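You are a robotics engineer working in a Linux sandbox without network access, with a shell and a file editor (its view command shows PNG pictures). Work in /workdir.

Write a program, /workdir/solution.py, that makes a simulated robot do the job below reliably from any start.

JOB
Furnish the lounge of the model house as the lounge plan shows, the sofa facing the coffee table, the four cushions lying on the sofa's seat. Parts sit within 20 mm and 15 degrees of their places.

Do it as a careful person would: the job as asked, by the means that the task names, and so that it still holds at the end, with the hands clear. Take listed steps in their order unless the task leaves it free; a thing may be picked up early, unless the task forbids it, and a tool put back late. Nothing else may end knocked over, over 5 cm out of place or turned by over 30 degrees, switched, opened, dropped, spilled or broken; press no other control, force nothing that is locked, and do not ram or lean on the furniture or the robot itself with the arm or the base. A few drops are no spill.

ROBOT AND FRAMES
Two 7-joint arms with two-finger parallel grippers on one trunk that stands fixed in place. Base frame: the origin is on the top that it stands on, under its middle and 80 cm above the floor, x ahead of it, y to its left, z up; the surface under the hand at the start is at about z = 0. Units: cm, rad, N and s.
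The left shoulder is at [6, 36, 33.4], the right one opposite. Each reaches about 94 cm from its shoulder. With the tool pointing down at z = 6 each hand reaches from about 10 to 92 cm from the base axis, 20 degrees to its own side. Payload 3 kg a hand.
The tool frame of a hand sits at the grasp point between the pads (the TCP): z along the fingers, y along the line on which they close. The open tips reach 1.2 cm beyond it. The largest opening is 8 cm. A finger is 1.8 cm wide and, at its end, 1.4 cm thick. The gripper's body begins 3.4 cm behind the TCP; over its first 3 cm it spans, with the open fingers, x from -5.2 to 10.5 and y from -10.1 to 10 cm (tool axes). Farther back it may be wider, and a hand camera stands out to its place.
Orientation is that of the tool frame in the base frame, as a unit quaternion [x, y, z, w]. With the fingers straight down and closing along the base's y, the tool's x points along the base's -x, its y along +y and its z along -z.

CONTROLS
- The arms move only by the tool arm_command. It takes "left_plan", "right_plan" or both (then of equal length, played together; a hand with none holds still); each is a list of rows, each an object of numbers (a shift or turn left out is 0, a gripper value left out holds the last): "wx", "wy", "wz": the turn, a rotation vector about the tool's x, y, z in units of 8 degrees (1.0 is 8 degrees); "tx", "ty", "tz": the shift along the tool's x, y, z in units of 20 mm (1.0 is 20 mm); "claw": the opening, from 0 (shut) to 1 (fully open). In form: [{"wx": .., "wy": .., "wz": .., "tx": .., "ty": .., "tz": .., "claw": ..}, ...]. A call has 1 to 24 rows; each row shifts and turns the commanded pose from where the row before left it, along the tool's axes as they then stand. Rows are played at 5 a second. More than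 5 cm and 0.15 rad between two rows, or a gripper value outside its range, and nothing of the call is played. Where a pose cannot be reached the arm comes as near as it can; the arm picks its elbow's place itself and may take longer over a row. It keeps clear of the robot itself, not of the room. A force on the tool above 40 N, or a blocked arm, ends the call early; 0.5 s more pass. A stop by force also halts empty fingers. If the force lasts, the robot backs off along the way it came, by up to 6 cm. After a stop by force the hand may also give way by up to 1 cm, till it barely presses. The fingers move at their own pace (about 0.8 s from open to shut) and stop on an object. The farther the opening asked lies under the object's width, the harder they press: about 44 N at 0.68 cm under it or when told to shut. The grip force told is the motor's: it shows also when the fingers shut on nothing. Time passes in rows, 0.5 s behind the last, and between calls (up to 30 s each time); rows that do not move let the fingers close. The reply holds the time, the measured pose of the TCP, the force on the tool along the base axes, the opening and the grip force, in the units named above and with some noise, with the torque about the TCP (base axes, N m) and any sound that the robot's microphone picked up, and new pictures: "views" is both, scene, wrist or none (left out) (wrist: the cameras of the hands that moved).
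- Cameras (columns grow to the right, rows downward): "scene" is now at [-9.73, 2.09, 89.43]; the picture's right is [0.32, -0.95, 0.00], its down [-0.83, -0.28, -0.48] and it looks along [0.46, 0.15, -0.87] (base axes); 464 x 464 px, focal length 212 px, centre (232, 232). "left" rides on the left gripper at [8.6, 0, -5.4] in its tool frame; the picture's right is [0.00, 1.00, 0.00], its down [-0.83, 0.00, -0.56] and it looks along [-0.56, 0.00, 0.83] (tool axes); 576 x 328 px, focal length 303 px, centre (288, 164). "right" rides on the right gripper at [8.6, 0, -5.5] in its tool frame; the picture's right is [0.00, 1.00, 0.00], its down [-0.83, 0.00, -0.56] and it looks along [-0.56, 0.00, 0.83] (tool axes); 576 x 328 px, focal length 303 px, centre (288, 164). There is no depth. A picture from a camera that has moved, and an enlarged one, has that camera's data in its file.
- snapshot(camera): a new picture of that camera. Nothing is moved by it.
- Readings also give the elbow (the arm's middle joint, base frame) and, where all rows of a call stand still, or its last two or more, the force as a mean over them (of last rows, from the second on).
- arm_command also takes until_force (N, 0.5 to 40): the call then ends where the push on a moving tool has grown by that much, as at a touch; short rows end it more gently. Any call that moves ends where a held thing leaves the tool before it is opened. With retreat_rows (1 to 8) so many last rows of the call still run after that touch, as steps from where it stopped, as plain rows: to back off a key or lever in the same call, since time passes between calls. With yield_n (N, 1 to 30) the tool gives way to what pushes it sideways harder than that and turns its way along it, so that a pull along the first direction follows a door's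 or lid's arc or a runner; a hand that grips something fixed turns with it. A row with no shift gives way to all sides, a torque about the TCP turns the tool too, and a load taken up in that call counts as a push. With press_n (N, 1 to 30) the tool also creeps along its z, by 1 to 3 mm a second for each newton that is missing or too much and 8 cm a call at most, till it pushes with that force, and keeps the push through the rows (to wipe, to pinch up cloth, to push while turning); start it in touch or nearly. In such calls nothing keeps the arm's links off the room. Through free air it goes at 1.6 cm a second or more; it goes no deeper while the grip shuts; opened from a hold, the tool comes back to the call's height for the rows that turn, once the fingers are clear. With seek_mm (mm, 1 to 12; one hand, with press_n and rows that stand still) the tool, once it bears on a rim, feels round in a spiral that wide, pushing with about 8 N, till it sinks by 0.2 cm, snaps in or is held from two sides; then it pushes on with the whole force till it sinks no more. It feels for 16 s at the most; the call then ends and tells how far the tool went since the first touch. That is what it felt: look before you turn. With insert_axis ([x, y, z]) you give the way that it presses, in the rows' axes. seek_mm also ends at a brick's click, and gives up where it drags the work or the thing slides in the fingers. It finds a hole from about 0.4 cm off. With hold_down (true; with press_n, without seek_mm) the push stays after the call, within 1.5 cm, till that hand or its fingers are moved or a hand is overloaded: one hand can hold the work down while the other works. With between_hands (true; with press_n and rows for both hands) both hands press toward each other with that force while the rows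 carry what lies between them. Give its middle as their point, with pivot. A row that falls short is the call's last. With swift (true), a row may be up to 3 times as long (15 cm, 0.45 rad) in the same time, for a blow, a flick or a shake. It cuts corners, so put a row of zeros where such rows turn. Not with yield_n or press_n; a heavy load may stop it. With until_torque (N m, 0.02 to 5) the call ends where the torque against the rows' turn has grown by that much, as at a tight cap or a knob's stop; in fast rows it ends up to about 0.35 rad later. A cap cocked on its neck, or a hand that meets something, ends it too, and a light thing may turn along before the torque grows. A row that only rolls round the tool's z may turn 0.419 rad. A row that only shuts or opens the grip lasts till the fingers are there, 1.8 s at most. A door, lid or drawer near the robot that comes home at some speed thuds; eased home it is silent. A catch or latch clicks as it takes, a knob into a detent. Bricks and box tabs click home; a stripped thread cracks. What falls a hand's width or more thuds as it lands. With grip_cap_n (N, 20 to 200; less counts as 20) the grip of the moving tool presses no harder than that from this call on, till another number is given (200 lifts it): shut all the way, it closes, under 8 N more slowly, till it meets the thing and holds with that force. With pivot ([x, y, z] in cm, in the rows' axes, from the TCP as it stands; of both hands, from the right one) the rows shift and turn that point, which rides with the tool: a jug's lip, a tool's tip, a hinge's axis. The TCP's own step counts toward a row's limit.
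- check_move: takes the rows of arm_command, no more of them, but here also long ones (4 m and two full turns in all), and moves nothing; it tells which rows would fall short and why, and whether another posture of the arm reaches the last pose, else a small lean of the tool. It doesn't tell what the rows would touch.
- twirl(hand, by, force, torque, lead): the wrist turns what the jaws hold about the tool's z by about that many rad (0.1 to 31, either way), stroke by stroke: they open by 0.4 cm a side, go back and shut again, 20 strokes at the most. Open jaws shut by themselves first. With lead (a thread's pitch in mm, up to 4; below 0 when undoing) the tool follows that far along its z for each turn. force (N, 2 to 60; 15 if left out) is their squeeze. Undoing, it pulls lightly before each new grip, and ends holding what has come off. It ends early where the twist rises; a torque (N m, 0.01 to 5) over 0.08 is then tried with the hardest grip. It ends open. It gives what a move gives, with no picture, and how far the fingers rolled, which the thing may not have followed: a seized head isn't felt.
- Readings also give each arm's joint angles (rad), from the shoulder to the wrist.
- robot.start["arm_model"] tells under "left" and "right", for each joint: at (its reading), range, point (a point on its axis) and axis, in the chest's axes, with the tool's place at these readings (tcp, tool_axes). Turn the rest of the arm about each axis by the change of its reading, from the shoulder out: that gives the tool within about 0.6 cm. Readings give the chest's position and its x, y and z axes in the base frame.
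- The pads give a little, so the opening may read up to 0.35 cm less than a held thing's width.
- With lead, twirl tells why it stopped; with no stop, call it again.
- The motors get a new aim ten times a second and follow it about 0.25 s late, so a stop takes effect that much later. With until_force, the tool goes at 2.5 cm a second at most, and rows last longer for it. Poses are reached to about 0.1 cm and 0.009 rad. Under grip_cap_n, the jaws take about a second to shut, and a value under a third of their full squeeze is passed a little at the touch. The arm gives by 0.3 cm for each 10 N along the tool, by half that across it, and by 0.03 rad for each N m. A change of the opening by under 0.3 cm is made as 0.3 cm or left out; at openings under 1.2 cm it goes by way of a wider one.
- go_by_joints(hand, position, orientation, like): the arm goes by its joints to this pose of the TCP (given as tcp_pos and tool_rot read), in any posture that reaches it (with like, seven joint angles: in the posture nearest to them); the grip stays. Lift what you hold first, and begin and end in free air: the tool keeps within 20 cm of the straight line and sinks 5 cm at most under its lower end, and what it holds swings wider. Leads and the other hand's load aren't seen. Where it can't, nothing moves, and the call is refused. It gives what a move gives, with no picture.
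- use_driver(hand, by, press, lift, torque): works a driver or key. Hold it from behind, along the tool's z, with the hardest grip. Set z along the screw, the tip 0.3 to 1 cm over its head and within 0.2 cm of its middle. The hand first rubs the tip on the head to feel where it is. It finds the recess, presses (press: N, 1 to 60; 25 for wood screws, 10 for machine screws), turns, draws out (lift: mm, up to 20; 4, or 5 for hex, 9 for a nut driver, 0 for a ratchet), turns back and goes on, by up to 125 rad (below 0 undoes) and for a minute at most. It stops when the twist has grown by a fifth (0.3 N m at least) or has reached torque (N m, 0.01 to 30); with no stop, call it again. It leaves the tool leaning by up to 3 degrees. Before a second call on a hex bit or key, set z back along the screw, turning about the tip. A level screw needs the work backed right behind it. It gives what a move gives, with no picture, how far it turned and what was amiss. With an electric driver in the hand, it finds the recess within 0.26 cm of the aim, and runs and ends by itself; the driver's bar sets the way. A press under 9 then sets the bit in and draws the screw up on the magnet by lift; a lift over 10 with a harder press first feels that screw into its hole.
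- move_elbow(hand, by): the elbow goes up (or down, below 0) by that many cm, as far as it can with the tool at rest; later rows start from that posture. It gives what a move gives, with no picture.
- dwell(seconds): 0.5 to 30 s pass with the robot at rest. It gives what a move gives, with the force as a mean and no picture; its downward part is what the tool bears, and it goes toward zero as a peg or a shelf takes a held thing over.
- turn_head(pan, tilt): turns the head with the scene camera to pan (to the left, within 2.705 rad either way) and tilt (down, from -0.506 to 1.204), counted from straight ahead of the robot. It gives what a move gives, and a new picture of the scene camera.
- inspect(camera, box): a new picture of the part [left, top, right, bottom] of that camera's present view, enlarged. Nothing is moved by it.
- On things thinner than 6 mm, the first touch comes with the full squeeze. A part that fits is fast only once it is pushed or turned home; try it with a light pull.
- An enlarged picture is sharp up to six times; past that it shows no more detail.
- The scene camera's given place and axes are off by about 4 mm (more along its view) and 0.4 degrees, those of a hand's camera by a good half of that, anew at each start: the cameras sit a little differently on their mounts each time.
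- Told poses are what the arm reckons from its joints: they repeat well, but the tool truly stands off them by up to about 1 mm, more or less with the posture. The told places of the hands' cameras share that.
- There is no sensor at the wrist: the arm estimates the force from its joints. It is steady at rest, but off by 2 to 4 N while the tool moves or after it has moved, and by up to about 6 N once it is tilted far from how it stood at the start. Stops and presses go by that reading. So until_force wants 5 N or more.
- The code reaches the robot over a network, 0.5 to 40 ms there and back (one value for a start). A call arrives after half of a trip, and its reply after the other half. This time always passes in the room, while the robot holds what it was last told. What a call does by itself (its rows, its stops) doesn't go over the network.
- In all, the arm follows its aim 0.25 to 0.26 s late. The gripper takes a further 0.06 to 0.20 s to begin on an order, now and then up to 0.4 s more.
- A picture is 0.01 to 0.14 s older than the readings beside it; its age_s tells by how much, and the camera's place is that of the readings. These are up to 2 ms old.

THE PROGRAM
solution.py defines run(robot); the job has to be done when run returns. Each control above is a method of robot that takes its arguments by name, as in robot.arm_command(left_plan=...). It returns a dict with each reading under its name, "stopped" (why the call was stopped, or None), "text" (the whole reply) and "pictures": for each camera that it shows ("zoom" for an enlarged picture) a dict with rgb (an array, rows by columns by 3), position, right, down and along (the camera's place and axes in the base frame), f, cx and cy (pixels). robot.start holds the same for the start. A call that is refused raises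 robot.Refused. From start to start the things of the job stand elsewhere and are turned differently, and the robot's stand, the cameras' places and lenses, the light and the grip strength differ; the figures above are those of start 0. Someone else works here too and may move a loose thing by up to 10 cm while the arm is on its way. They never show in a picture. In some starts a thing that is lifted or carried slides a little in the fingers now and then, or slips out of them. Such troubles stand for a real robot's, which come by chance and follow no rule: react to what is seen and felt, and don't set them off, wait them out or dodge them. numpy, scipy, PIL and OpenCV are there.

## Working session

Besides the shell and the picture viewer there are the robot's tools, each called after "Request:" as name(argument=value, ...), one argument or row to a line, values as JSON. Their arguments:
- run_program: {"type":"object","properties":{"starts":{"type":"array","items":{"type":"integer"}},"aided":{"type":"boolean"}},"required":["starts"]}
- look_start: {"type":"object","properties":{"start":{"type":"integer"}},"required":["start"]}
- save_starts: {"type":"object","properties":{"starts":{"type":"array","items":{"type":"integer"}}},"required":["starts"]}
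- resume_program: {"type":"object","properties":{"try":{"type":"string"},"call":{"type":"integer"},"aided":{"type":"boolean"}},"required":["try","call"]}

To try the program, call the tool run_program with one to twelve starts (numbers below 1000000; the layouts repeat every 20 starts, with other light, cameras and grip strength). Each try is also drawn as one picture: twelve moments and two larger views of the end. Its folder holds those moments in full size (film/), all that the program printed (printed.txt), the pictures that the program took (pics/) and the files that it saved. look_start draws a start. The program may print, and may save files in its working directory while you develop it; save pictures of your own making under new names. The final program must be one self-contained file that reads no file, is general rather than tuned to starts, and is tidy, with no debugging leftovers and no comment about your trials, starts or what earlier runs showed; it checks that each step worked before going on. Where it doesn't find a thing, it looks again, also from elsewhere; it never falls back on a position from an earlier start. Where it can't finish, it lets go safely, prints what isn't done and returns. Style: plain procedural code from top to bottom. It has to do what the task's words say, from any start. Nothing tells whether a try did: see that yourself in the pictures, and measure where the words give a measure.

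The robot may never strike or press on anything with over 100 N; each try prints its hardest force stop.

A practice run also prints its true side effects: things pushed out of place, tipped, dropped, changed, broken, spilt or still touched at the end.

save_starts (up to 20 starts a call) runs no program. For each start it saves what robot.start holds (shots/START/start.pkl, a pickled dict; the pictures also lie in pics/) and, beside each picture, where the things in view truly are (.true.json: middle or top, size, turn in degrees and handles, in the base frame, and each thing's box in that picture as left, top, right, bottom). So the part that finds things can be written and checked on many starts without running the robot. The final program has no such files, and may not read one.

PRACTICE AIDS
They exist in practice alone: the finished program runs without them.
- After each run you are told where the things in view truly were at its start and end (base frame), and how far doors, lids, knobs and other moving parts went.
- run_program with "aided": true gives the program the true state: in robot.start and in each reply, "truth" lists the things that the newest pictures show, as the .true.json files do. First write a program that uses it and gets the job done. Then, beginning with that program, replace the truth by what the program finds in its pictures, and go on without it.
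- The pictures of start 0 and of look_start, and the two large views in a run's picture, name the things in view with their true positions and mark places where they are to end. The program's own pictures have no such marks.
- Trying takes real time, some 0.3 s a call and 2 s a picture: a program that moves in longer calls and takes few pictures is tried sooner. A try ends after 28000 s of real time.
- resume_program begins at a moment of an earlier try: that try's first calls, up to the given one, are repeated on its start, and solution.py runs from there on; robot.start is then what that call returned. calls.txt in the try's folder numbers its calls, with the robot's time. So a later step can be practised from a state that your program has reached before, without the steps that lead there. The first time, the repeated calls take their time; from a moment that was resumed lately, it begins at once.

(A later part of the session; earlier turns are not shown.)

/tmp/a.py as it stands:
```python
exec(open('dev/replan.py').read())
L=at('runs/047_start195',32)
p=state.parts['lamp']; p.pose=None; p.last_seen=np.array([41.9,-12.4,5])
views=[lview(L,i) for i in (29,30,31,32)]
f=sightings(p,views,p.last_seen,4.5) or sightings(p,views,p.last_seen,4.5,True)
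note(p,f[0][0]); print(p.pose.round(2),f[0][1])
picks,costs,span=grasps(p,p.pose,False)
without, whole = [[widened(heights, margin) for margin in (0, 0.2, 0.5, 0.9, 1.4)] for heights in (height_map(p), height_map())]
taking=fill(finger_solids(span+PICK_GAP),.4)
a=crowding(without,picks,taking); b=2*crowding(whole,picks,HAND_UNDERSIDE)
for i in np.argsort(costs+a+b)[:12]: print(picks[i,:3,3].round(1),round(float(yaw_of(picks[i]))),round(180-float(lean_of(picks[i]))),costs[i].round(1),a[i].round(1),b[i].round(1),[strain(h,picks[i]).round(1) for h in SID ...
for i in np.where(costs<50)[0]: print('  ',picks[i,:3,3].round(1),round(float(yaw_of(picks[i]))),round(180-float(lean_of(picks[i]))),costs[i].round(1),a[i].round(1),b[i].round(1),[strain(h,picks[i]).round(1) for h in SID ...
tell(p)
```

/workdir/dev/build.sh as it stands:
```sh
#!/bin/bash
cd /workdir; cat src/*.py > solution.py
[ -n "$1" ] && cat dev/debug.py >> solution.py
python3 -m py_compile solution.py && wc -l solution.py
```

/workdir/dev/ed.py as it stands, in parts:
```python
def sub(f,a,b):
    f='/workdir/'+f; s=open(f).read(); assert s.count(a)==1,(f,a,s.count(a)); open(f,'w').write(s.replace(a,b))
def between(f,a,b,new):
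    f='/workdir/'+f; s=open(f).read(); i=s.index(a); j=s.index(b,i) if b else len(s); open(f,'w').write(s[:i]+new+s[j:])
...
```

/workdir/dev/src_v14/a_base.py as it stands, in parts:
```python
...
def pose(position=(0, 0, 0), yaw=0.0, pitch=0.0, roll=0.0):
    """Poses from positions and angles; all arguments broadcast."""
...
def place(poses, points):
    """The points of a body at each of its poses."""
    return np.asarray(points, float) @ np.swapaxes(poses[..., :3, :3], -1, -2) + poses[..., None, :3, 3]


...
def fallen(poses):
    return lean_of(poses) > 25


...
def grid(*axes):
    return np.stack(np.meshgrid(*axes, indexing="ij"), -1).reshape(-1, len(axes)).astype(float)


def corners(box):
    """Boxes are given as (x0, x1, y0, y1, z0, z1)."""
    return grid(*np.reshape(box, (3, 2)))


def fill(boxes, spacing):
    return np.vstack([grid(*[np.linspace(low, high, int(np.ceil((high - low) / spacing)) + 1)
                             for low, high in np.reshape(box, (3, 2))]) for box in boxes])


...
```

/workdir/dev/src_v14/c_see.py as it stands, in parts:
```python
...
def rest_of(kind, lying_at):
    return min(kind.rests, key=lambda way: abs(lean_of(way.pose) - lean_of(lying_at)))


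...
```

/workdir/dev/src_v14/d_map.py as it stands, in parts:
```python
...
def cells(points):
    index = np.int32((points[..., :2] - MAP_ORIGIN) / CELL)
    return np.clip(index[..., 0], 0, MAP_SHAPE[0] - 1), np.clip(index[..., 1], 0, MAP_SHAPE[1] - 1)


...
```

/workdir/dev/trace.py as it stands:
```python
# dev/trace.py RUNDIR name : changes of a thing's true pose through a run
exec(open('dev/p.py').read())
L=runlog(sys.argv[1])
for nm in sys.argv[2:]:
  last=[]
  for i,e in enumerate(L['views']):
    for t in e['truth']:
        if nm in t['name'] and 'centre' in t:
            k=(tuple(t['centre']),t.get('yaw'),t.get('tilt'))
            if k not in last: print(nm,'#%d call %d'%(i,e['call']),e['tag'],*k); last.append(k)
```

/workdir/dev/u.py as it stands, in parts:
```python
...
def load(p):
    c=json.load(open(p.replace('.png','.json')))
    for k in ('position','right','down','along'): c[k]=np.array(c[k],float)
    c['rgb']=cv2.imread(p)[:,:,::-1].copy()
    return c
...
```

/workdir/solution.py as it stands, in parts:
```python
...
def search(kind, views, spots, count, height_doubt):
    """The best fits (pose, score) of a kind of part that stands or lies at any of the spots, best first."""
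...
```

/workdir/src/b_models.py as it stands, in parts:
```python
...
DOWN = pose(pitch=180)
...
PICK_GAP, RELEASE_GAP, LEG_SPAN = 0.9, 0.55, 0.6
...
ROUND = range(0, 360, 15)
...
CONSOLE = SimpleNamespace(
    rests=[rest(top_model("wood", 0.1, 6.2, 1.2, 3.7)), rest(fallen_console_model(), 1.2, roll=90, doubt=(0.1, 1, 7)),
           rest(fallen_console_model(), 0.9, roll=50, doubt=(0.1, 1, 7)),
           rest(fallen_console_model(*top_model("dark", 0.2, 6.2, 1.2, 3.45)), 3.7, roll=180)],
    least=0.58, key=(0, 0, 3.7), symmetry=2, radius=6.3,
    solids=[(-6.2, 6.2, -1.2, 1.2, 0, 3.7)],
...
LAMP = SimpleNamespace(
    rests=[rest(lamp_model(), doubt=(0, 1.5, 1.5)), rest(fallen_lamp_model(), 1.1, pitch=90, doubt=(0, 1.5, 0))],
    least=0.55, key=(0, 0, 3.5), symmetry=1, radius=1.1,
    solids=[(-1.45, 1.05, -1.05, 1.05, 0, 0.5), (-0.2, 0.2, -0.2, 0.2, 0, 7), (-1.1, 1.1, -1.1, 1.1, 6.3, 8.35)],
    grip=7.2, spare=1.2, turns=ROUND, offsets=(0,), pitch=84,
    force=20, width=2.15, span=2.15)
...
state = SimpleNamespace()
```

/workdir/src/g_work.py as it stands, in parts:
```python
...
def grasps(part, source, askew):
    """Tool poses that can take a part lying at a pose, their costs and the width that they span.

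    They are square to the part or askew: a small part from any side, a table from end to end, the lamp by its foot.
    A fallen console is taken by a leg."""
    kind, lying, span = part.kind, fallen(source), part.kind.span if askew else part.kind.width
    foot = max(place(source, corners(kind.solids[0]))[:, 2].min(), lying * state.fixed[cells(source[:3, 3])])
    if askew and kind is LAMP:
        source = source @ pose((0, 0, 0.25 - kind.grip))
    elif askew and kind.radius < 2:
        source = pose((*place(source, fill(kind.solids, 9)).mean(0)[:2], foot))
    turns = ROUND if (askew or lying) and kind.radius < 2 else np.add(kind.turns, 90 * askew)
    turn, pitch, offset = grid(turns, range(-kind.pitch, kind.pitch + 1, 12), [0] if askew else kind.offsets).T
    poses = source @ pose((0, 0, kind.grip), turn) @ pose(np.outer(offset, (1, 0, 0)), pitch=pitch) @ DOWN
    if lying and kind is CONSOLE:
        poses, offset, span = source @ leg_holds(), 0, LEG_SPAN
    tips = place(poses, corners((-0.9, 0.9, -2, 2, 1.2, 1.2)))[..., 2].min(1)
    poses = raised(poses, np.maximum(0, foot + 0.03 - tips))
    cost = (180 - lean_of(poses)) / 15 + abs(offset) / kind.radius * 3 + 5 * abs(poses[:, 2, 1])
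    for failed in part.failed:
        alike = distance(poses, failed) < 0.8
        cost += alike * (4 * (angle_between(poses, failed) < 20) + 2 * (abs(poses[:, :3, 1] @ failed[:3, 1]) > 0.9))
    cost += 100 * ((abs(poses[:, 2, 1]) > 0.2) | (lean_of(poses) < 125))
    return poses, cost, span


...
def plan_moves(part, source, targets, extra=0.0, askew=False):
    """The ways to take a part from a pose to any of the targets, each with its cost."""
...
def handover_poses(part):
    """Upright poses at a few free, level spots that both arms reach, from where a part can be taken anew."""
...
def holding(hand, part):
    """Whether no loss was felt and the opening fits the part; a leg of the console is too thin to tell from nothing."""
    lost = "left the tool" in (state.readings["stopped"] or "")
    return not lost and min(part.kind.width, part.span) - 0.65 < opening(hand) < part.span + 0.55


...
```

```bash
cd /workdir && sed -i 's/grasps(p,p.pose,False)/grasps(p,p.pose,True)/; /^for i in np.where/d' /tmp/a.py && cat >> /tmp/a.py <<'E'
stops=handover_poses(p); print(stops[::8,:3,3].round(1))
goals=stops@p.kind.rests[0].pose
st=stops@pose(rest_of(p.kind,p.pose).pose[:3,3]-p.pose[:3,3])@p.pose
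print(np.round([3+min(m.cost for m in plan_moves(p,s,goals,0.)) for s in st],1))
print(np.round([min(m.cost for m in plan_moves(p,p.pose,s[None],0.,True)) for s in st],1))
E
python3 /tmp/a.py
```

```text
[[ 4.000e-02 -9.500e-01  3.000e-01  4.254e+01]
 [ 1.400e-01  3.000e-01  9.400e-01 -1.308e+01]
 [-9.900e-01  0.000e+00  1.500e-01  1.070e+00]
 [ 0.000e+00  0.000e+00  0.000e+00  1.000e+00]] 0.8131717225083536
[ 42.6 -12.8   1.3] 72 2 0.2 122.5 0.0 [np.float64(101.0), np.float64(0.0)]
[ 42.6 -12.8   1.3] -108 2 0.2 122.5 0.0 [np.float64(0.0), np.float64(101.0)]
[ 42.6 -12.8   1.4] -108 10 0.6 122.5 0.6 [np.float64(0.0), np.float64(101.0)]
[ 42.6 -12.8   1.4] 72 10 0.6 122.5 0.6 [np.float64(101.0), np.float64(0.0)]
[ 42.6 -12.8   1.8] 70 15 102.3 122.4 0.0 [np.float64(101.0), np.float64(2.4)]
[ 42.6 -12.8   1.8] -110 15 102.3 122.4 0.0 [np.float64(0.0), np.float64(103.4)]
[ 42.6 -12.8   2. ] -105 26 103.0 122.5 3.8 [np.float64(0.0), np.float64(101.0)]
[ 42.6 -12.8   2. ] 75 26 103.0 122.5 3.8 [np.float64(101.0), np.float64(0.0)]
[ 42.6 -12.8   1.9] 75 17 102.4 122.5 10.3 [np.float64(101.0), np.float64(0.0)]
[ 42.6 -12.8   1.9] -105 17 102.4 122.5 10.3 [np.float64(0.0), np.float64(101.0)]
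[ 42.6 -12.8   1.8] -105 15 102.3 122.5 20.8 [np.float64(0.0), np.float64(101.0)]
[ 42.6 -12.8   1.8] 75 15 102.3 122.5 20.8 [np.float64(101.0), np.float64(0.0)]
lamp [ 42.5 -13.1   1.1] [245.7, 253.7, 137.4] None
[[46.1  5.   1.2]
 [43.1 11.   1.2]
 [43.1 17.   1.2]]
[114.1   9.  128.3 133.3 254.6 116.8 262.2 358.3 112.1  11.6   9.9  27.3
  35.  110.1 114.7 269.3 114.3  17.4  45.6  18.5  16.6 110.8 225.2 265.9]
[123.3 123.4 123.6 123.8 225.  224.9 123.7 123.5 123.4 123.4 123.6 123.8
 224.9 224.9 123.8 123.6 123.4 123.4 123.5 123.7 124.8 224.9 123.9 123.6]
```

```bash
cd /workdir && python3 - <<'E'
exec(open('dev/ed.py').read())
between(G,'    They are square to the part or askew','    if lying and kind is CONSOLE','''    They are square to the part or askew: a small part from any side, a table from end to end, a fallen lamp by its
    stem. A fallen console is taken by a leg."""
    kind, lying, span = part.kind, fallen(source), part.kind.span if askew else part.kind.width
    foot = max(place(source, corners(kind.solids[0]))[:, 2].min(), lying * state.fixed[cells(source[:3, 3])])
    turns = ROUND if (askew or lying) and kind.radius < 2 else np.add(kind.turns, 90 * askew)
    offsets, grips = [0] if askew else kind.offsets, [kind.grip]
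    if askew and lying and kind is LAMP:
        grips, span = (1.8, 3.2, 4.6), LEG_SPAN
    elif askew and kind.radius < 2:
        source = pose((*place(source, fill(kind.solids, 9)).mean(0)[:2], foot))
    turn, pitch, offset, grip = grid(turns, range(-kind.pitch, kind.pitch + 1, 12), offsets, grips).T
    poses = source @ pose(np.outer(grip, (0, 0, 1)), turn) @ pose(np.outer(offset, (1, 0, 0)), pitch=pitch) @ DOWN
''')
sub(G,'a leg of the console is too thin to tell from nothing','a leg or a stem is too thin to tell from nothing')
E
python3 /tmp/a.py; sed -n 32,62p src/g_work.py
```

```text
[[ 4.000e-02 -9.500e-01  3.000e-01  4.254e+01]
 [ 1.400e-01  3.000e-01  9.400e-01 -1.308e+01]
 [-9.900e-01  0.000e+00  1.500e-01  1.070e+00]
 [ 0.000e+00  0.000e+00  0.000e+00  1.000e+00]] 0.8131717225083536
[ 43.1 -11.4   1.3] 72 2 0.2 15.9 1.0 [np.float64(101.0), np.float64(0.0)]
[ 43.1 -11.4   1.3] -108 2 0.2 15.9 1.0 [np.float64(0.0), np.float64(101.0)]
[43.9 -8.7  1.7] -108 2 0.2 10.3 15.0 [np.float64(0.0), np.float64(101.0)]
[43.9 -8.7  1.7] 72 2 0.2 10.3 15.0 [np.float64(101.0), np.float64(0.0)]
[ 43.1 -11.4   1.5] 72 22 1.4 10.1 15.4 [np.float64(101.0), np.float64(0.0)]
[ 43.1 -11.4   1.5] -108 22 1.4 10.1 15.4 [np.float64(0.0), np.float64(101.0)]
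[ 43.5 -10.1   1.5] -108 2 0.2 13.2 15.1 [np.float64(0.0), np.float64(101.0)]
[ 43.5 -10.1   1.5] 72 2 0.2 13.2 15.1 [np.float64(101.0), np.float64(0.0)]
[ 43.1 -11.4   1.4] 72 10 0.6 17.2 15.2 [np.float64(101.0), np.float64(0.0)]
[ 43.1 -11.4   1.4] -108 10 0.6 17.2 15.2 [np.float64(0.0), np.float64(101.0)]
[ 43.1 -11.4   1.6] 72 34 2.2 5.3 38.8 [np.float64(101.0), np.float64(0.0)]
[ 43.1 -11.4   1.9] 75 17 102.4 4.3 0.9 [np.float64(101.0), np.float64(0.0)]
lamp [ 42.5 -13.1   1.1] [245.7, 253.7, 31.9] ('left', array([ 43.1, -11.4,   1.3]), -108, 2, array([45.3,  6.6,  2.6]), -63, 2)
[[46.1  5.   1.2]
 [43.1 11.   1.2]
 [43.1 17.   1.2]]
[114.1   9.  128.3 133.3 254.6 116.8 262.2 358.3 112.1  11.6   9.9  27.3
  35.  110.1 114.7 269.3 114.3  17.4  45.6  18.5  16.6 110.8 225.2 265.9]
[ 17.8  17.9  18.1  18.4 119.5 119.4  18.2  18.   17.9  17.9  18.1  18.3
 119.4 119.4  18.3  18.   17.9  17.9  18.1  18.2  19.4 119.4  18.4  18.1]
    """Tool poses in the console's frame that pinch one of its legs, slanting in under its top or over its feet."""
    turn, end, side, flip, slant = grid((0, 180), (-6.1, 6.1), [1.1], (90, 270), (42, 54, 126, 138)).T
    legs = pose(np.column_stack([end, side, np.where(slant < 90, 1.85, 0.3)]), roll=-slant)
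    return pose(yaw=turn) @ legs @ pose((0, 0, 0.6), flip) @ DOWN


def grasps(part, source, askew):
    """Tool poses that can take a part lying at a pose, their costs and the width that they span.

    They are square to the part or askew: a small part from any side, a table from end to end, a fallen lamp by its
    stem. A fallen console is taken by a leg."""
    kind, lying, span = part.kind, fallen(source), part.kind.span if askew else part.kind.width
    foot = max(place(source, corners(kind.solids[0]))[:, 2].min(), lying * state.fixed[cells(source[:3, 3])])
    turns = ROUND if (askew or lying) and kind.radius < 2 else np.add(kind.turns, 90 * askew)
    offsets, grips = [0] if askew else kind.offsets, [kind.grip]
    if askew and lying and kind is LAMP:
        grips, span = (1.8, 3.2, 4.6), LEG_SPAN
    elif askew and kind.radius < 2:
        source = pose((*place(source, fill(kind.solids, 9)).mean(0)[:2], foot))
    turn, pitch, offset, grip = grid(turns, range(-kind.pitch, kind.pitch + 1, 12), offsets, grips).T
    poses = source @ pose(np.outer(grip, (0, 0, 1)), turn) @ pose(np.outer(offset, (1, 0, 0)), pitch=pitch) @ DOWN
    if lying and kind is CONSOLE:
        poses, offset, span = source @ leg_holds(), 0, LEG_SPAN
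    tips = place(poses, corners((-0.9, 0.9, -2, 2, 1.2, 1.2)))[..., 2].min(1)
    poses = raised(poses, np.maximum(0, foot + 0.03 - tips))
    cost = (180 - lean_of(poses)) / 15 + abs(offset) / kind.radius * 3 + 5 * abs(poses[:, 2, 1])
    for failed in part.failed:
        alike = distance(poses, failed) < 0.8
        cost += alike * (4 * (angle_between(poses, failed) < 20) + 2 * (abs(poses[:, :3, 1] @ failed[:3, 1]) > 0.9))
    cost += 100 * ((abs(poses[:, 2, 1]) > 0.2) | (lean_of(poses) < 125))
    return poses, cost, span
```

```bash
cd /workdir && dev/build.sh debug && tail -3 solution.py && grep -n "LEG_SPAN" src/*.py && sed -n 88,100p runs/047_start195/calls.txt | cut -c1-120
```

```text
1315 solution.py
    finally:
        pickle.dump(dict(views=LOG,events=EV,house=getattr(state,'house',None)),open('log.pkl','wb'))
        import resource; say('END t=%.0f cpu=%.0f rss=%d'%(time.time()-DB.t0,time.process_time(),resource.getrusage(0).ru_maxrss/1024))
src/b_models.py:108:PICK_GAP, RELEASE_GAP, LEG_SPAN = 0.9, 0.55, 0.6
src/g_work.py:48:        grips, span = (1.8, 3.2, 4.6), LEG_SPAN
src/g_work.py:54:        poses, offset, span = source @ leg_holds(), 0, LEG_SPAN
src/g_work.py:187:    if part.span == LEG_SPAN:
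88 184.1 s arm_command
89 188.8 s arm_command
90 189.9 s arm_command
91 192.0 s arm_command
92 193.1 s arm_command
93 194.4 s arm_command
94 195.3 s arm_command
95 196.1 s arm_command
96 197.2 s arm_command
97 197.3 s check_move
98 201.4 s arm_command
99 201.4 s check_move
100 201.4 s inspect
```

Request:
resume_program(
  try="047_start195",
  call=96,
  aided=true,
)

```text
start 195: the program ran to its end; ended at 1125 s after 548 calls; force stops 0; side effects: none; picture: runs/048_start195/film.png
truly, at the start (base frame, cm): miniature grey sofa middle [30.0, 28.0, 3.2], turned 0.0 degrees; miniature console table middle [32.7, -15.8, 1.9], turned -89.0 degrees; miniature floor lamp middle [45.7, -31.7, 4.2], turned 35.0 degrees; miniature coffee table middle [38.9, -21.8, 1.1], turned -91.0 degrees; miniature box tree middle [59.7, 16.3, 12.8], turned -90.0 degrees; miniature log middle [58.9, 17.8, 4.7], turned -90.0 degrees; miniature log middle [58.7, 17.0, 4.4], turned -90.0 degrees; miniature log middle [59.0, 18.5, 4.4], turned -90.0 degrees; miniature log middle [58.7, 18.4, 3.5], turned -90.0 degrees; model house middle [45.0, 26.0, 20.6], turned -90.0 degrees; resin armchair print middle [48.5, -46.1, 2.2], turned 0.0 degrees; keep box lid middle [65.6, -35.0, 5.9], turned to -0.0 degrees (shut 0.0, open 105.0); soft dusting brush middle [37.5, -39.6, 0.5], turned -1.0 degrees; floor veneer strip middle [52.0, -35.7, 0.1], turned 2.0 degrees; miniature armchair middle [48.0, -24.5, 1.8], turned -10.0 degrees; floor veneer strip middle [52.0, -32.5, 0.1], turned 0.0 degrees
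truly, at the end (base frame, cm): miniature grey sofa middle [43.9, 15.7, 3.2], turned -90.0 degrees; miniature cushion middle [38.2, 17.0, 3.7], turned 90.0 degrees; miniature cushion middle [42.0, 17.2, 3.7], turned -180.0 degrees; miniature cushion middle [45.8, 17.1, 3.7], turned 1.0 degrees; miniature cushion middle [49.8, 17.0, 3.7], turned 0.0 degrees; miniature console table middle [44.1, 9.3, 3.1], turned -90.0 degrees; miniature potted palm middle [47.7, 9.3, 6.0], turned -90.0 degrees; miniature floor lamp middle [53.9, 9.1, 5.4], turned -86.0 degrees; miniature coffee table middle [44.1, 24.1, 2.3], turned -89.0 degrees
truly, parts that move: keep box lid turns from 0 (shut) to 105 (open) degrees: -0 at the start, -0 to -0 on the way, -0 at the end; curing box door turns from 0 (shut) to 115 (open) degrees: 0 at the start, 0 to 0 on the way, 0 at the end; engraver hood turns from 0 (shut) to 135 (open) degrees: -0 at the start, -0 to -0 on the way, -0 at the end; right work clamp turns from 0 (shut) to 90 (open) degrees: 90 at the start, 90 to 90 on the way, 90 at the end; miniature lamp switch slides from 0 (shut) to 4 (open) mm: -0 at the start, -0 to -0 on the way, 0 at the end
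The coffee table slipped out of the fingers.
The coffee table slipped out of the fingers.
The lounge is furnished as the plan shows.
```

```bash
cd /workdir && grep -a "plan \|MOVED\|STOP\|pick \|SOUND" runs/048_start195/log.txt | cut -c1-170 | head -60; python3 dev/trace.py runs/048_start195 coffee; python3 dev/trace.py runs/048_start195 lamp
```

```text
[ 76]  plan lamp direct/via [260.0, 260.0, 33.1] left ASKEW pick [42.8, -11.4, 1.3] yaw -107 lean 2 drop [45.3, 6.5, 2.5] yaw -62 lean 2
[ 82]    STOP arm_command stopped in row 21 (left hand): the force on the tool changed by as much as was asked; the commanded pose now lies on the row's line, as far alon
[ 83]   pick ok w 0.27
[ 88]    STOP arm_command stopped in row 11 (left hand): the force on the tool changed by as much as was asked; the commanded pose now lies on the row's line, as far alon
[ 95] MOVED lamp False t=368 clock 371
[109]  plan lamp direct/via [6.4, 9.9, 14.9] right pick [42.5, 11.7, 2.8] yaw 118 lean 39 drop [38.2, 12.8, 8.4] yaw 135 lean 48
[118]   pick ok w 2.08
[123]    STOP arm_command stopped in row 11 (right hand): the force on the tool changed by as much as was asked; the commanded pose now lies on the row's line, as far alo
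[129] MOVED lamp False t=439 clock 435
[145]  plan lamp direct/via [0.6, 3.6, 23.6] right pick [38.2, 12.9, 8.4] yaw 9 lean 0 drop [54.4, 9.2, 8.4] yaw 90 lean 0
[153]   pick ok w 2.13
[159]    STOP arm_command stopped in row 12 (right hand): the force on the tool changed by as much as was asked; the commanded pose now lies on the row's line, as far alo
[165] MOVED lamp True t=499 clock 500
[183]  plan coffee table direct/via [2.3, 5.6, 24.8] left pick [41.1, -21.9, 2.0] yaw -1 lean 0 drop [46.1, 24.1, 3.2] yaw 0 lean 0
[193]   pick ok w 3.78
[195]    STOP arm_command stopped in row 21 (left hand): the held thing left the tool; the commanded pose is now the measured one w [2.05, 7.97]
[200] MOVED coffee table False t=549 clock 559
[211]  plan coffee table direct/via [0.3, 3.1, 269.1] left pick [41.1, 1.9, 3.2] yaw -169 lean 0 drop [44.1, 24.1, 3.2] yaw -180 lean 0
[221]   pick ok w 3.75
[223]    STOP arm_command stopped in row 17 (left hand): the held thing left the tool; the commanded pose is now the measured one w [2.57, 7.97]
[229] MOVED coffee table True t=585 clock 600
[248]  plan sofa direct/via [0.8, 3.8] right pick [30.0, 28.1, 3.1] yaw 90 lean 0 drop [44.1, 15.7, 3.1] yaw 0 lean 0
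[258]   pick ok w 5.81
[264]    STOP arm_command stopped in row 11 (right hand): the force on the tool changed by as much as was asked; the commanded pose now lies on the row's line, as far alo
[270] MOVED sofa True t=665 clock 676
[290]  plan back blue cushion direct/via [5.5, 7.8, 12.7] left pick [20.5, -22.1, 1.2] yaw -132 lean 0 drop [49.9, 17.1, 4.5] yaw 0 lean 0
[298]    STOP arm_command stopped in row 12 (left hand): the force on the tool changed by as much as was asked; the commanded pose now lies on the row's line, as far alon
[299]   pick ok w 1.94
[312] MOVED back blue cushion True t=736 clock 754
[322]  plan back grey cushion direct/via [10.1, 12.2, 16.9] NONE
[333]  plan front grey cushion direct/via [1.3, 4.3, 9.3] left pick [24.5, -27.3, 1.2] yaw -152 lean 0 drop [42.1, 17.0, 4.5] yaw -90 lean 0
[342]   pick ok w 1.92
[354] MOVED front grey cushion True t=798 clock 812
[374]  plan front blue cushion direct/via [8.2, 11.2, 16.0] left pick [25.4, -20.8, 1.2] yaw -87 lean 0 drop [38.3, 17.0, 4.5] yaw 0 lean 0
[383]   pick ok w 1.92
[395] MOVED front blue cushion True t=869 clock 892
[406]  plan console direct/via [5.6, 8.6] left pick [37.5, -15.8, 3.6] yaw -180 lean 0 drop [48.9, 9.4, 4.8] yaw -180 lean 0
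[416]   pick ok w 2.35
[422]    STOP arm_command stopped in row 12 (left hand): the force on the tool changed by as much as was asked; the commanded pose now lies on the row's line, as far alon
[428] MOVED console True t=915 clock 945
[444]  plan palm direct/via [1.6, 4.4, 23.8] left pick [31.5, -20.4, 1.4] yaw 7 lean 0 drop [47.6, 9.2, 6.3] yaw -106 lean 0
[452]   pick ok w 1.54
[458]    STOP arm_command stopped in row 11 (left hand): the force on the tool changed by as much as was asked; the commanded pose now lies on the row's line, as far alon
[464] MOVED palm True t=972 clock 1011
[499]  plan back grey cushion direct/via [5.6, 7.6, 12.3] left pick [20.2, -26.5, 1.2] yaw -175 lean 0 drop [45.8, 17.1, 4.5] yaw 0 lean 0
[509]   pick ok w 1.92
[522] MOVED back grey cushion True t=1044 clock 1099
coffee #0 call 4 calib  (38.9, -21.8, 1.1) -91.0 0
coffee #47 call 204 scan  (41.1, 1.9, 2.3) -80.0 0
coffee #52 call 229 glance coffee table (44.1, 24.1, 2.3) -89.0 0
lamp #0 call 4 calib  (43.4, -9.2, 1.9) 157.0 79
lamp #0 call 4 calib  (46.8, 84.8, 12.0) None None
lamp #28 call 79 glance lamp (43.3, -12.9, 0.2) None None
lamp #29 call 95 glance lamp (44.0, 9.0, 2.3) -152.0 90
lamp #35 call 129 glance lamp (38.1, 12.9, 5.4) -170.0 0
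lamp #36 call 138 scan  (38.1, 14.2, 1.5) None None
lamp #41 call 165 glance lamp (53.9, 9.1, 5.4) -86.0 0
lamp #41 call 165 glance lamp (52.6, 9.2, 1.5) None None
```

View /workdir/runs/048_start195/film.png

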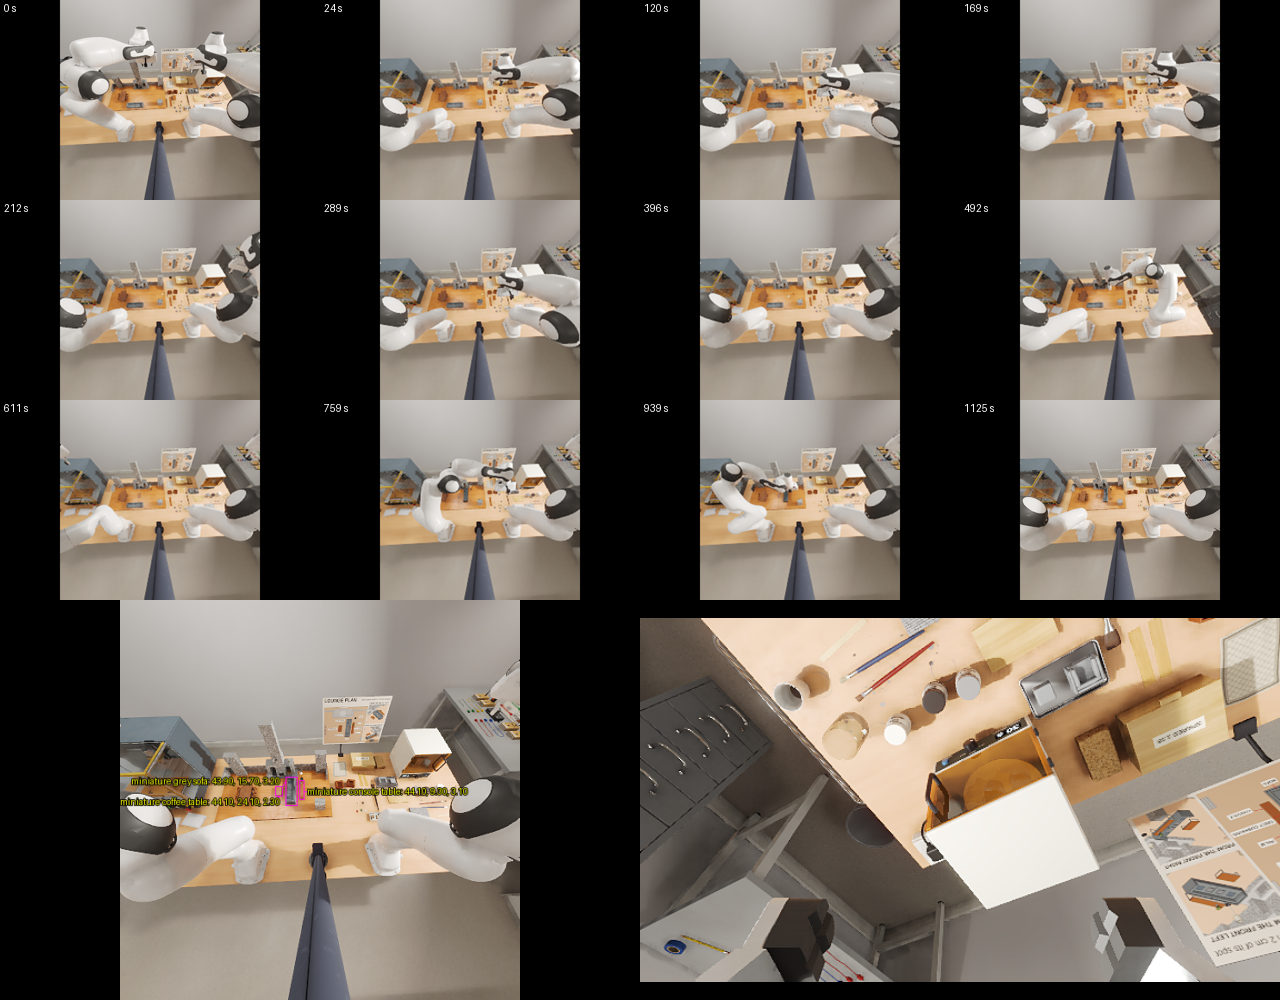

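```bash
cd /workdir && dev/build.sh && cp -r src dev/src_v15 && awk 'length>120{print FILENAME": "FNR": "length}' solution.py; python3 -m pyflakes solution.py 2>/dev/null; python3 - <<'E'
import ast,re
s=open('/workdir/solution.py').read(); t=ast.parse(s)
names=[n.name for n in t.body if isinstance(n,ast.FunctionDef)]+[x.id for n in t.body if isinstance(n,ast.Assign) for g in n.targets for x in ast.walk(g) if isinstance(x,ast.Name)]
print('unused:',[n for n in names if len(re.findall(r'\b'+n+r'\b',s))<2])
print([l for l in s.split('\n') if re.search(r'truth|open\(|pickle|debug|trial|start \d|runs?/',l)])
E
```

```text
1242 solution.py
unused: ['run']
[]
```

Request:
run_program(
  starts=[202,203,206,207,218,219],
  aided=false,
)

```text
start 202: the program ran to its end; ended at 701 s after 414 calls; force stops 0; side effects: none; picture: runs/049_start202/film.png
truly, at the start (base frame, cm): miniature grey sofa middle [30.0, 28.0, 3.2], turned 0.0 degrees; miniature cushion middle [47.5, -31.6, 0.6], turned -167.0 degrees; miniature console table middle [36.8, -12.8, 1.9], turned -91.0 degrees; miniature floor lamp middle [54.4, -26.4, 4.2], turned 108.0 degrees; miniature coffee table middle [39.8, -26.2, 1.1], turned -121.0 degrees; miniature box tree middle [59.7, 16.3, 12.8], turned -90.0 degrees; keep box lid middle [65.6, -35.0, 5.9], turned to -0.0 degrees (shut 0.0, open 105.0); miniature log middle [58.9, 17.8, 4.7], turned -90.0 degrees; miniature log middle [58.7, 17.0, 4.4], turned -90.0 degrees; miniature log middle [59.0, 18.5, 4.4], turned -90.0 degrees; resin armchair print middle [48.5, -46.1, 2.2], turned 0.0 degrees; model house middle [45.0, 26.0, 20.6], turned -90.0 degrees; floor veneer strip middle [52.0, -35.7, 0.1], turned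 2.0 degrees; floor veneer strip middle [52.0, -32.5, 0.1], turned 0.0 degrees; miniature armchair middle [48.0, -24.5, 1.8], turned -10.0 degrees; wooden keep box middle [66.0, -35.0, 2.8], turned -90.0 degrees
truly, at the end (base frame, cm): miniature grey sofa middle [43.8, 15.9, 3.2], turned -91.0 degrees; miniature cushion middle [37.9, 17.4, 3.7], turned 90.0 degrees; miniature cushion middle [41.7, 17.1, 3.7], turned 180.0 degrees; miniature cushion middle [45.5, 17.2, 3.7], turned 0.0 degrees; miniature cushion middle [49.3, 17.2, 3.7], turned 90.0 degrees; miniature console table middle [43.4, 9.5, 3.1], turned -90.0 degrees; miniature potted palm middle [46.9, 9.4, 6.0], turned -90.0 degrees; miniature floor lamp middle [54.0, 9.1, 5.4], turned -92.0 degrees; miniature coffee table middle [44.0, 24.2, 2.3], turned -90.0 degrees
truly, parts that move: keep box lid turns from 0 (shut) to 105 (open) degrees: -0 at the start, -0 to -0 on the way, -0 at the end; curing box door turns from 0 (shut) to 115 (open) degrees: 0 at the start, 0 to 0 on the way, 0 at the end; engraver hood turns from 0 (shut) to 135 (open) degrees: -0 at the start, -0 to -0 on the way, -0 at the end; right work clamp turns from 0 (shut) to 90 (open) degrees: 90 at the start, 90 to 90 on the way, 90 at the end; miniature lamp switch slides from 0 (shut) to 4 (open) mm: 0 at the start, 0 to 0 on the way, -0 at the end
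The lounge is furnished as the plan shows.

start 203: the program ran to its end; ended at 1645 s after 1514 calls; force stops 0; side effects: none; picture: runs/049_start203/film.png
truly, at the start (base frame, cm): miniature grey sofa middle [30.0, 58.0, 3.2], turned 0.0 degrees; miniature console table middle [35.3, 14.4, 1.9], turned -84.0 degrees; miniature floor lamp middle [30.5, -5.2, 4.2], turned 108.0 degrees; miniature coffee table middle [39.9, 5.1, 1.1], turned -80.0 degrees; miniature box tree middle [59.7, 46.3, 12.8], turned -90.0 degrees; miniature armchair middle [47.5, 13.5, 1.8], turned 5.0 degrees; miniature armchair middle [48.0, 5.5, 1.8], turned -10.0 degrees; keep box lid middle [65.6, -5.0, 5.9], turned to -0.0 degrees (shut 0.0, open 105.0); miniature rug middle [62.4, 11.2, 0.1], its own corners [[55.4, 16.6, 0.1], [55.3, 6.8, 0.1], [69.2, 6.0, 0.1], [69.3, 15.8, 0.1]], 100% lying open; model house middle [45.0, 56.0, 20.6], turned -90.0 degrees; floor veneer strip middle [52.0, -2.5, 0.1], turned 0.0 degrees; wooden keep box middle [66.0, -5.0, 2.8], turned -90.0 degrees; floor veneer strip middle [52.0, -5.7, 0.1], turned 2.0 degrees; miniature log middle [58.9, 47.8, 4.7], turned -90.0 degrees; miniature log middle [58.7, 47.0, 4.4], turned -90.0 degrees; miniature log middle [59.0, 48.5, 4.4], turned -90.0 degrees
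truly, at the end (base frame, cm): miniature grey sofa middle [44.0, 46.0, 3.2], turned -90.0 degrees; miniature cushion middle [38.2, 47.4, 3.7], turned -90.0 degrees; miniature cushion middle [42.0, 47.3, 3.7], turned 90.0 degrees; miniature cushion middle [45.9, 47.4, 3.7], turned 0.0 degrees; miniature cushion middle [49.8, 47.4, 3.7], turned -180.0 degrees; miniature console table middle [44.0, 39.7, 3.1], turned -90.0 degrees; miniature potted palm middle [39.9, -2.2, 1.0], turned -51.0 degrees; miniature floor lamp middle [54.2, 39.3, 5.4], turned -92.0 degrees; miniature coffee table middle [44.1, 54.1, 2.3], turned -90.0 degrees
truly, parts that move: keep box lid turns from 0 (shut) to 105 (open) degrees: -0 at the start, -0 to -0 on the way, -0 at the end; curing box door turns from 0 (shut) to 115 (open) degrees: 0 at the start, 0 to 0 on the way, 0 at the end; miniature lamp switch slides from 0 (shut) to 4 (open) mm: 0 at the start, 0 to 0 on the way, 0 at the end
The palm slipped out of the fingers.
The palm isn't seen where it was.
Not done: palm

start 206: the program ran to its end; ended at 829 s after 563 calls; force stops 1, the hardest at 40 N; side effects: none; picture: runs/049_start206/film.png
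truly, at the start (base frame, cm): miniature grey sofa middle [30.0, 53.0, 3.2], turned 0.0 degrees; miniature console table middle [30.6, 9.9, 1.9], turned -81.0 degrees; miniature floor lamp middle [23.4, -3.3, 4.2], turned 88.0 degrees; miniature coffee table middle [39.6, 3.4, 1.1], turned -105.0 degrees; miniature box tree middle [59.7, 41.3, 12.8], turned -90.0 degrees; model house middle [45.0, 51.0, 20.6], turned -90.0 degrees; keep box lid middle [65.6, -10.0, 5.9], turned to -0.0 degrees (shut 0.0, open 105.0); miniature rug middle [62.4, 6.2, 0.1], its own corners [[55.4, 11.7, 0.1], [55.3, 1.8, 0.1], [69.2, 1.0, 0.1], [69.3, 10.8, 0.1]], 100% lying open; miniature log middle [58.9, 42.8, 4.7], turned -90.0 degrees; wooden keep box middle [66.0, -10.0, 2.8], turned -90.0 degrees; miniature log middle [58.7, 42.0, 4.4], turned -90.0 degrees; miniature log middle [59.0, 43.5, 4.4], turned -90.0 degrees; miniature armchair middle [48.0, 0.5, 1.8], turned -10.0 degrees; miniature log middle [58.9, 44.0, 3.4], turned -90.0 degrees; miniature log middle [59.0, 41.5, 3.4], turned -90.0 degrees; miniature armchair middle [47.5, 8.5, 1.8], turned 5.0 degrees
truly, at the end (base frame, cm): miniature grey sofa middle [44.1, 40.7, 3.2], turned -90.0 degrees; miniature cushion middle [38.1, 42.0, 3.7], turned 0.0 degrees; miniature cushion middle [45.8, 42.2, 3.7], turned -90.0 degrees; miniature cushion middle [41.9, 42.1, 3.7], turned 90.0 degrees; miniature cushion middle [49.9, 42.2, 3.7], turned 3.0 degrees; miniature console table middle [44.1, 34.4, 3.1], turned -90.0 degrees; miniature potted palm middle [47.5, 34.4, 6.0], turned -89.0 degrees; miniature floor lamp middle [54.2, 34.3, 5.4], turned -90.0 degrees; miniature coffee table middle [44.0, 49.3, 2.3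], turned -90.0 degrees
truly, parts that move: keep box lid turns from 0 (shut) to 105 (open) degrees: -0 at the start, -0 to -0 on the way, -0 at the end; curing box door turns from 0 (shut) to 115 (open) degrees: 0 at the start, 0 to 0 on the way, 0 at the end; miniature lamp switch slides from 0 (shut) to 4 (open) mm: 0 at the start, 0 to 0 on the way, 0 at the end
The lounge is furnished as the plan shows.

start 207: the program ran to its end; ended at 949 s after 595 calls; force stops 0; side effects: none; picture: runs/049_start207/film.png
truly, at the start (base frame, cm): miniature grey sofa middle [30.0, 48.0, 3.2], turned 0.0 degrees; miniature cushion middle [42.0, -11.0, 0.4], turned -128.0 degrees; miniature console table middle [35.5, 5.6, 1.9], turned -90.0 degrees; miniature potted palm middle [40.9, -6.8, 1.1], turned 78.0 degrees; miniature floor lamp middle [24.5, -0.6, 4.2], turned 58.0 degrees; miniature coffee table middle [33.8, 0.3, 1.1], turned -101.0 degrees; keep box lid middle [65.6, -15.0, 5.9], turned to -0.0 degrees (shut 0.0, open 105.0); wooden keep box middle [66.0, -15.0, 2.8], turned -90.0 degrees; miniature rug middle [62.4, 1.2, 0.1], its own corners [[55.4, 6.7, 0.1], [55.3, -3.2, 0.1], [69.2, -4.0, 0.1], [69.3, 5.8, 0.1]], 100% lying open; sanding block middle [66.0, -28.5, 1.5], turned 0.0 degrees; miniature box tree middle [59.7, 36.3, 12.8], turned -90.0 degrees; floor veneer strip middle [52.0, -12.5, 0.1], turned 0.0 degrees; floor veneer strip middle [52.0, -15.7, 0.1], turned 2.0 degrees; miniature armchair middle [48.0, -4.5, 1.8], turned -10.0 degrees; resin armchair print middle [48.5, -26.1, 2.2], turned 0.0 degrees; miniature armchair middle [47.5, 3.5, 1.8], turned 5.0 degrees
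truly, at the end (base frame, cm): miniature grey sofa middle [43.7, 35.9, 3.2], turned -90.0 degrees; miniature cushion middle [49.3, 37.1, 3.7], turned 90.0 degrees; miniature cushion middle [45.8, 37.0, 3.7], turned 0.0 degrees; miniature cushion middle [41.8, 37.1, 3.7], turned 180.0 degrees; miniature cushion middle [38.0, 37.1, 3.7], turned -90.0 degrees; miniature console table middle [43.9, 29.6, 3.1], turned -90.0 degrees; miniature potted palm middle [47.3, 29.3, 6.0], turned -85.0 degrees; miniature floor lamp middle [54.1, 29.3, 5.4], turned -89.0 degrees; miniature coffee table middle [43.9, 44.2, 2.3], turned -90.0 degrees
truly, parts that move: keep box lid turns from 0 (shut) to 105 (open) degrees: -0 at the start, -0 to -0 on the way, -0 at the end; curing box door turns from 0 (shut) to 115 (open) degrees: 0 at the start, 0 to 0 on the way, 0 at the end; miniature lamp switch slides from 0 (shut) to 4 (open) mm: 0 at the start, 0 to 0 on the way, 0 at the end
The console slipped out of the fingers.
The console isn't seen where it was.
The lounge is furnished as the plan shows.

start 218: the program ran to its end; ended at 829 s after 530 calls; force stops 0; side effects: none; picture: runs/049_start218/film.png
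truly, at the start (base frame, cm): miniature console table middle [35.8, 24.7, 1.9], turned -85.0 degrees; miniature floor lamp middle [46.4, 9.5, 4.2], turned -177.0 degrees; miniature coffee table middle [33.3, 18.5, 1.1], turned -89.0 degrees; miniature box tree middle [59.7, 56.3, 12.8], turned -90.0 degrees; model house middle [45.0, 66.0, 20.6], turned -90.0 degrees; keep box lid middle [65.6, 5.0, 5.9], turned to -0.0 degrees (shut 0.0, open 105.0); miniature log middle [58.9, 57.8, 4.7], turned -90.0 degrees; miniature log middle [58.7, 57.0, 4.4], turned -90.0 degrees; miniature log middle [59.0, 58.5, 4.4], turned -90.0 degrees; resin armchair print middle [48.5, -6.1, 2.2], turned 0.0 degrees; floor veneer strip middle [52.0, 4.3, 0.1], turned 2.0 degrees; floor veneer strip middle [52.9, 8.2, 0.1], turned 3.0 degrees; miniature log middle [58.7, 58.4, 3.5], turned -90.0 degrees; miniature armchair middle [48.0, 15.5, 1.8], turned -10.0 degrees; miniature log middle [59.0, 56.5, 3.4], turned -90.0 degrees; miniature log middle [58.9, 59.0, 3.4], turned -90.0 degrees
truly, at the end (base frame, cm): miniature grey sofa middle [44.0, 56.0, 3.2], turned -90.0 degrees; miniature cushion middle [37.9, 57.5, 3.7], turned 90.0 degrees; miniature cushion middle [42.0, 57.6, 3.7], turned -90.0 degrees; miniature cushion middle [46.0, 57.4, 3.7], turned -90.0 degrees; miniature cushion middle [49.7, 57.4, 3.7], turned 0.0 degrees; miniature console table middle [43.9, 49.7, 3.1], turned 90.0 degrees; miniature potted palm middle [47.2, 49.7, 6.0], turned -93.0 degrees; miniature floor lamp middle [54.2, 49.3, 5.4], turned -94.0 degrees; miniature coffee table middle [44.0, 64.5, 2.3], turned 90.0 degrees
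truly, parts that move: keep box lid turns from 0 (shut) to 105 (open) degrees: -0 at the start, -0 to -0 on the way, -0 at the end; curing box door turns from 0 (shut) to 115 (open) degrees: 0 at the start, 0 to 0 on the way, 0 at the end; miniature lamp switch slides from 0 (shut) to 4 (open) mm: 0 at the start, 0 to 0 on the way, 0 at the end; curing time dial turns from -60 (shut) to 60 (open) degrees: -60 at the start, -60 to -60 on the way, -60 at the end; curing box start button slides from 0 (shut) to 3 (open) mm: -0 at the start, -0 to -0 on the way, -0 at the end
The fingers didn't get hold of the front grey cushion.
The lounge is furnished as the plan shows.

start 219: the program ran to its end; ended at 753 s after 482 calls; force stops 0; side effects: none; picture: runs/049_start219/film.png
truly, at the start (base frame, cm): miniature grey sofa middle [30.0, 63.0, 3.2], turned 0.0 degrees; miniature console table middle [32.6, 18.2, 1.9], turned -109.0 degrees; miniature floor lamp middle [32.2, 0.7, 4.2], turned -175.0 degrees; miniature coffee table middle [40.8, 8.0, 1.1], turned 12.0 degrees; keep box lid middle [65.6, 0.0, 5.9], turned to -0.0 degrees (shut 0.0, open 105.0); miniature armchair middle [48.0, 10.5, 1.8], turned -10.0 degrees; floor veneer strip middle [52.0, 2.5, 0.1], turned 0.0 degrees; wooden keep box middle [66.0, 0.0, 2.8], turned -90.0 degrees; floor veneer strip middle [52.0, -0.7, 0.1], turned 2.0 degrees; miniature armchair middle [47.5, 18.5, 1.8], turned 5.0 degrees; miniature rug middle [62.4, 16.2, 0.1], its own corners [[55.4, 21.7, 0.1], [55.3, 11.8, 0.1], [69.2, 11.0, 0.1], [69.3, 20.8, 0.1]], 100% lying open; resin armchair print middle [48.5, -11.1, 2.2], turned 0.0 degrees; miniature box tree middle [59.7, 51.3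, 12.8], turned -90.0 degrees; soft dusting brush middle [37.5, -4.6, 0.5], turned -1.0 degrees; model house middle [45.0, 61.0, 20.6], turned -90.0 degrees; sanding block middle [66.0, -13.5, 1.5], turned 0.0 degrees
truly, at the end (base frame, cm): miniature grey sofa middle [43.9, 51.0, 3.2], turned -90.0 degrees; miniature cushion middle [38.0, 52.3, 3.7], turned -180.0 degrees; miniature cushion middle [45.8, 52.4, 3.7], turned 180.0 degrees; miniature cushion middle [41.8, 52.2, 3.7], turned 0.0 degrees; miniature cushion middle [49.6, 52.3, 3.7], turned 90.0 degrees; miniature console table middle [44.0, 44.6, 3.1], turned -90.0 degrees; miniature potted palm middle [47.6, 44.8, 6.0], turned -90.0 degrees; miniature floor lamp middle [54.3, 44.4, 5.4], turned -92.0 degrees; miniature coffee table middle [44.1, 59.4, 2.3], turned 90.0 degrees
truly, parts that move: keep box lid turns from 0 (shut) to 105 (open) degrees: -0 at the start, -0 to -0 on the way, -0 at the end; miniature lamp switch slides from 0 (shut) to 4 (open) mm: 0 at the start, 0 to 0 on the way, 0 at the end; curing box door turns from 0 (shut) to 115 (open) degrees: 0 at the start, 0 to 0 on the way, 0 at the end
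The fingers didn't get hold of the coffee table.
The lounge is furnished as the plan shows.
```

```bash
cd /workdir; cat dev/seq.py; ls runs/049_start203 runs/049_start203/pics | head -30; ls runs/049_start203/pics | wc -l; cat > /tmp/b.py <<'E'
import json,glob,numpy as np
P=np.array([39.9,-2.2,1.0])
for f in sorted(glob.glob('/workdir/runs/049_start203/pics/*.json')):
    try: c=json.load(open(f))
    except Exception as e: continue
    if 'position' not in c: print(f,list(c)[:10]); break
    d=P-np.array(c['position']); z=d@c['along']
    u=c['cx']+c['f']*(d@c['right'])/z; v=c['cy']+c['f']*(d@c['down'])/z
    if 0<u<2*c['cx']+300 and 0<v<328 and u<576: print(f.split('/')[-1],round(u),round(v),round(c['f']),round(z))
E
python3 /tmp/b.py | head -80
```

```text
# dev/seq.py RUNDIR from to : one picture per scan and every glance
import sys,glob,cv2,numpy as np
F=sorted(glob.glob(sys.argv[1]+'/pics/*.png'),key=lambda s:int(s.split('/')[-1].split('_')[0])); N=[int(f.split('/')[-1].split('_')[0]) for f in F]
ims=[]
for i,f in enumerate(F):
    if int(sys.argv[2])<=N[i]<=int(sys.argv[3]) and N[i]-N[i-1]>2:
        im=cv2.resize(cv2.imread(f),(288,164),interpolation=cv2.INTER_AREA); cv2.putText(im,str(N[i]),(4,16),0,.55,(255,0,0),2); ims.append(im)
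while len(ims)%6: ims.append(ims[0]*0)
cv2.imwrite('v/b.png',np.vstack([np.hstack(ims[i:i+6]) for i in range(0,len(ims),6)])); print(len(ims))
runs/049_start203:
calls.txt
film
film.png
pics
printed.txt
solution.py

runs/049_start203/pics:
000_left.json
000_left.png
000_right.json
000_right.png
000_scene.json
000_scene.png
004_left.json
004_left.png
007_right.json
007_right.png
009_left.json
009_left.png
010_left.json
010_left.png
018_left.json
018_left.png
021_left.json
021_left.png
023_left.json
023_left.png
025_left.json
990
000_scene.json 295 281 216 96
009_left.json 141 173 303 56
010_left.json 141 173 303 56
023_left.json 177 27 303 29
025_left.json 286 30 303 29
030_left.json 197 105 303 31
032_left.json 194 46 303 30
034_left.json 150 133 303 32
036_left.json 249 137 303 32
041_left.json 200 208 303 32
043_left.json 200 151 303 32
045_left.json 151 237 303 32
048_left.json 249 238 303 32
053_left.json 200 312 303 32
055_left.json 199 257 303 32
076_zoom.json 333 282 606 41
079_zoom.json 335 303 606 39
081_zoom.json 342 274 606 42
083_zoom.json 318 273 606 42
088_left.json 440 128 303 19
1000_left.json 356 289 303 35
1002_left.json 359 203 303 33
1006_left.json 440 253 303 32
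1008_left.json 381 253 303 32
1010_left.json 466 300 303 32
1012_left.json 469 204 303 32
1027_zoom.json 283 160 606 33
1029_zoom.json 281 161 606 33
1031_zoom.json 282 162 606 34
1033_zoom.json 283 161 606 33
1043_left.json 22 249 303 33
1057_zoom.json 295 168 606 34
1059_zoom.json 296 169 606 33
1061_zoom.json 295 166 606 34
1063_zoom.json 295 168 606 34
1067_left.json 292 165 303 34
1069_left.json 290 110 303 33
1071_left.json 245 190 303 34
1073_left.json 337 191 303 34
1081_right.json 285 166 303 34
1083_right.json 340 168 303 34
1085_right.json 258 120 303 33
1087_right.json 260 212 303 35
1095_right.json 180 30 303 29
1097_right.json 288 30 303 29
1101_right.json 198 108 303 31
1104_right.json 196 47 303 30
1106_right.json 152 137 303 32
1108_right.json 248 136 303 32
1112_right.json 200 212 303 32
1114_right.json 200 154 303 32
1116_right.json 151 238 303 32
1118_right.json 250 238 303 32
1122_right.json 200 314 303 32
1124_right.json 201 257 303 32
1147_left.json 339 327 303 32
1151_left.json 389 301 303 32
1153_left.json 290 297 303 32
1157_left.json 234 247 303 34
1159_left.json 181 248 303 34
1161_left.json 261 289 303 35
1163_left.json 260 204 303 33
1167_left.json 332 248 303 34
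1169_left.json 278 247 303 34
1171_left.json 356 289 303 35
1173_left.json 360 202 303 33
1177_left.json 440 252 303 32
1179_left.json 383 253 303 32
1181_left.json 464 302 303 32
1183_left.json 468 202 303 32
118_zoom.json 155 165 606 34
1198_zoom.json 283 159 606 33
1200_zoom.json 281 159 606 33
1202_zoom.json 282 162 606 34
1204_zoom.json 283 159 606 33
120_zoom.json 157 167 606 34
1214_left.json 22 246 303 33
1228_zoom.json 297 167 606 34
1230_zoom.json 295 168 606 33
1232_zoom.json 296 167 606 34Exception ignored on flushing sys.stdout:
BrokenPipeError: [Errno 32] Broken pipe
```

```bash
cd /workdir && python3 dev/seq.py runs/049_start203 400 720
```

```text
36
```

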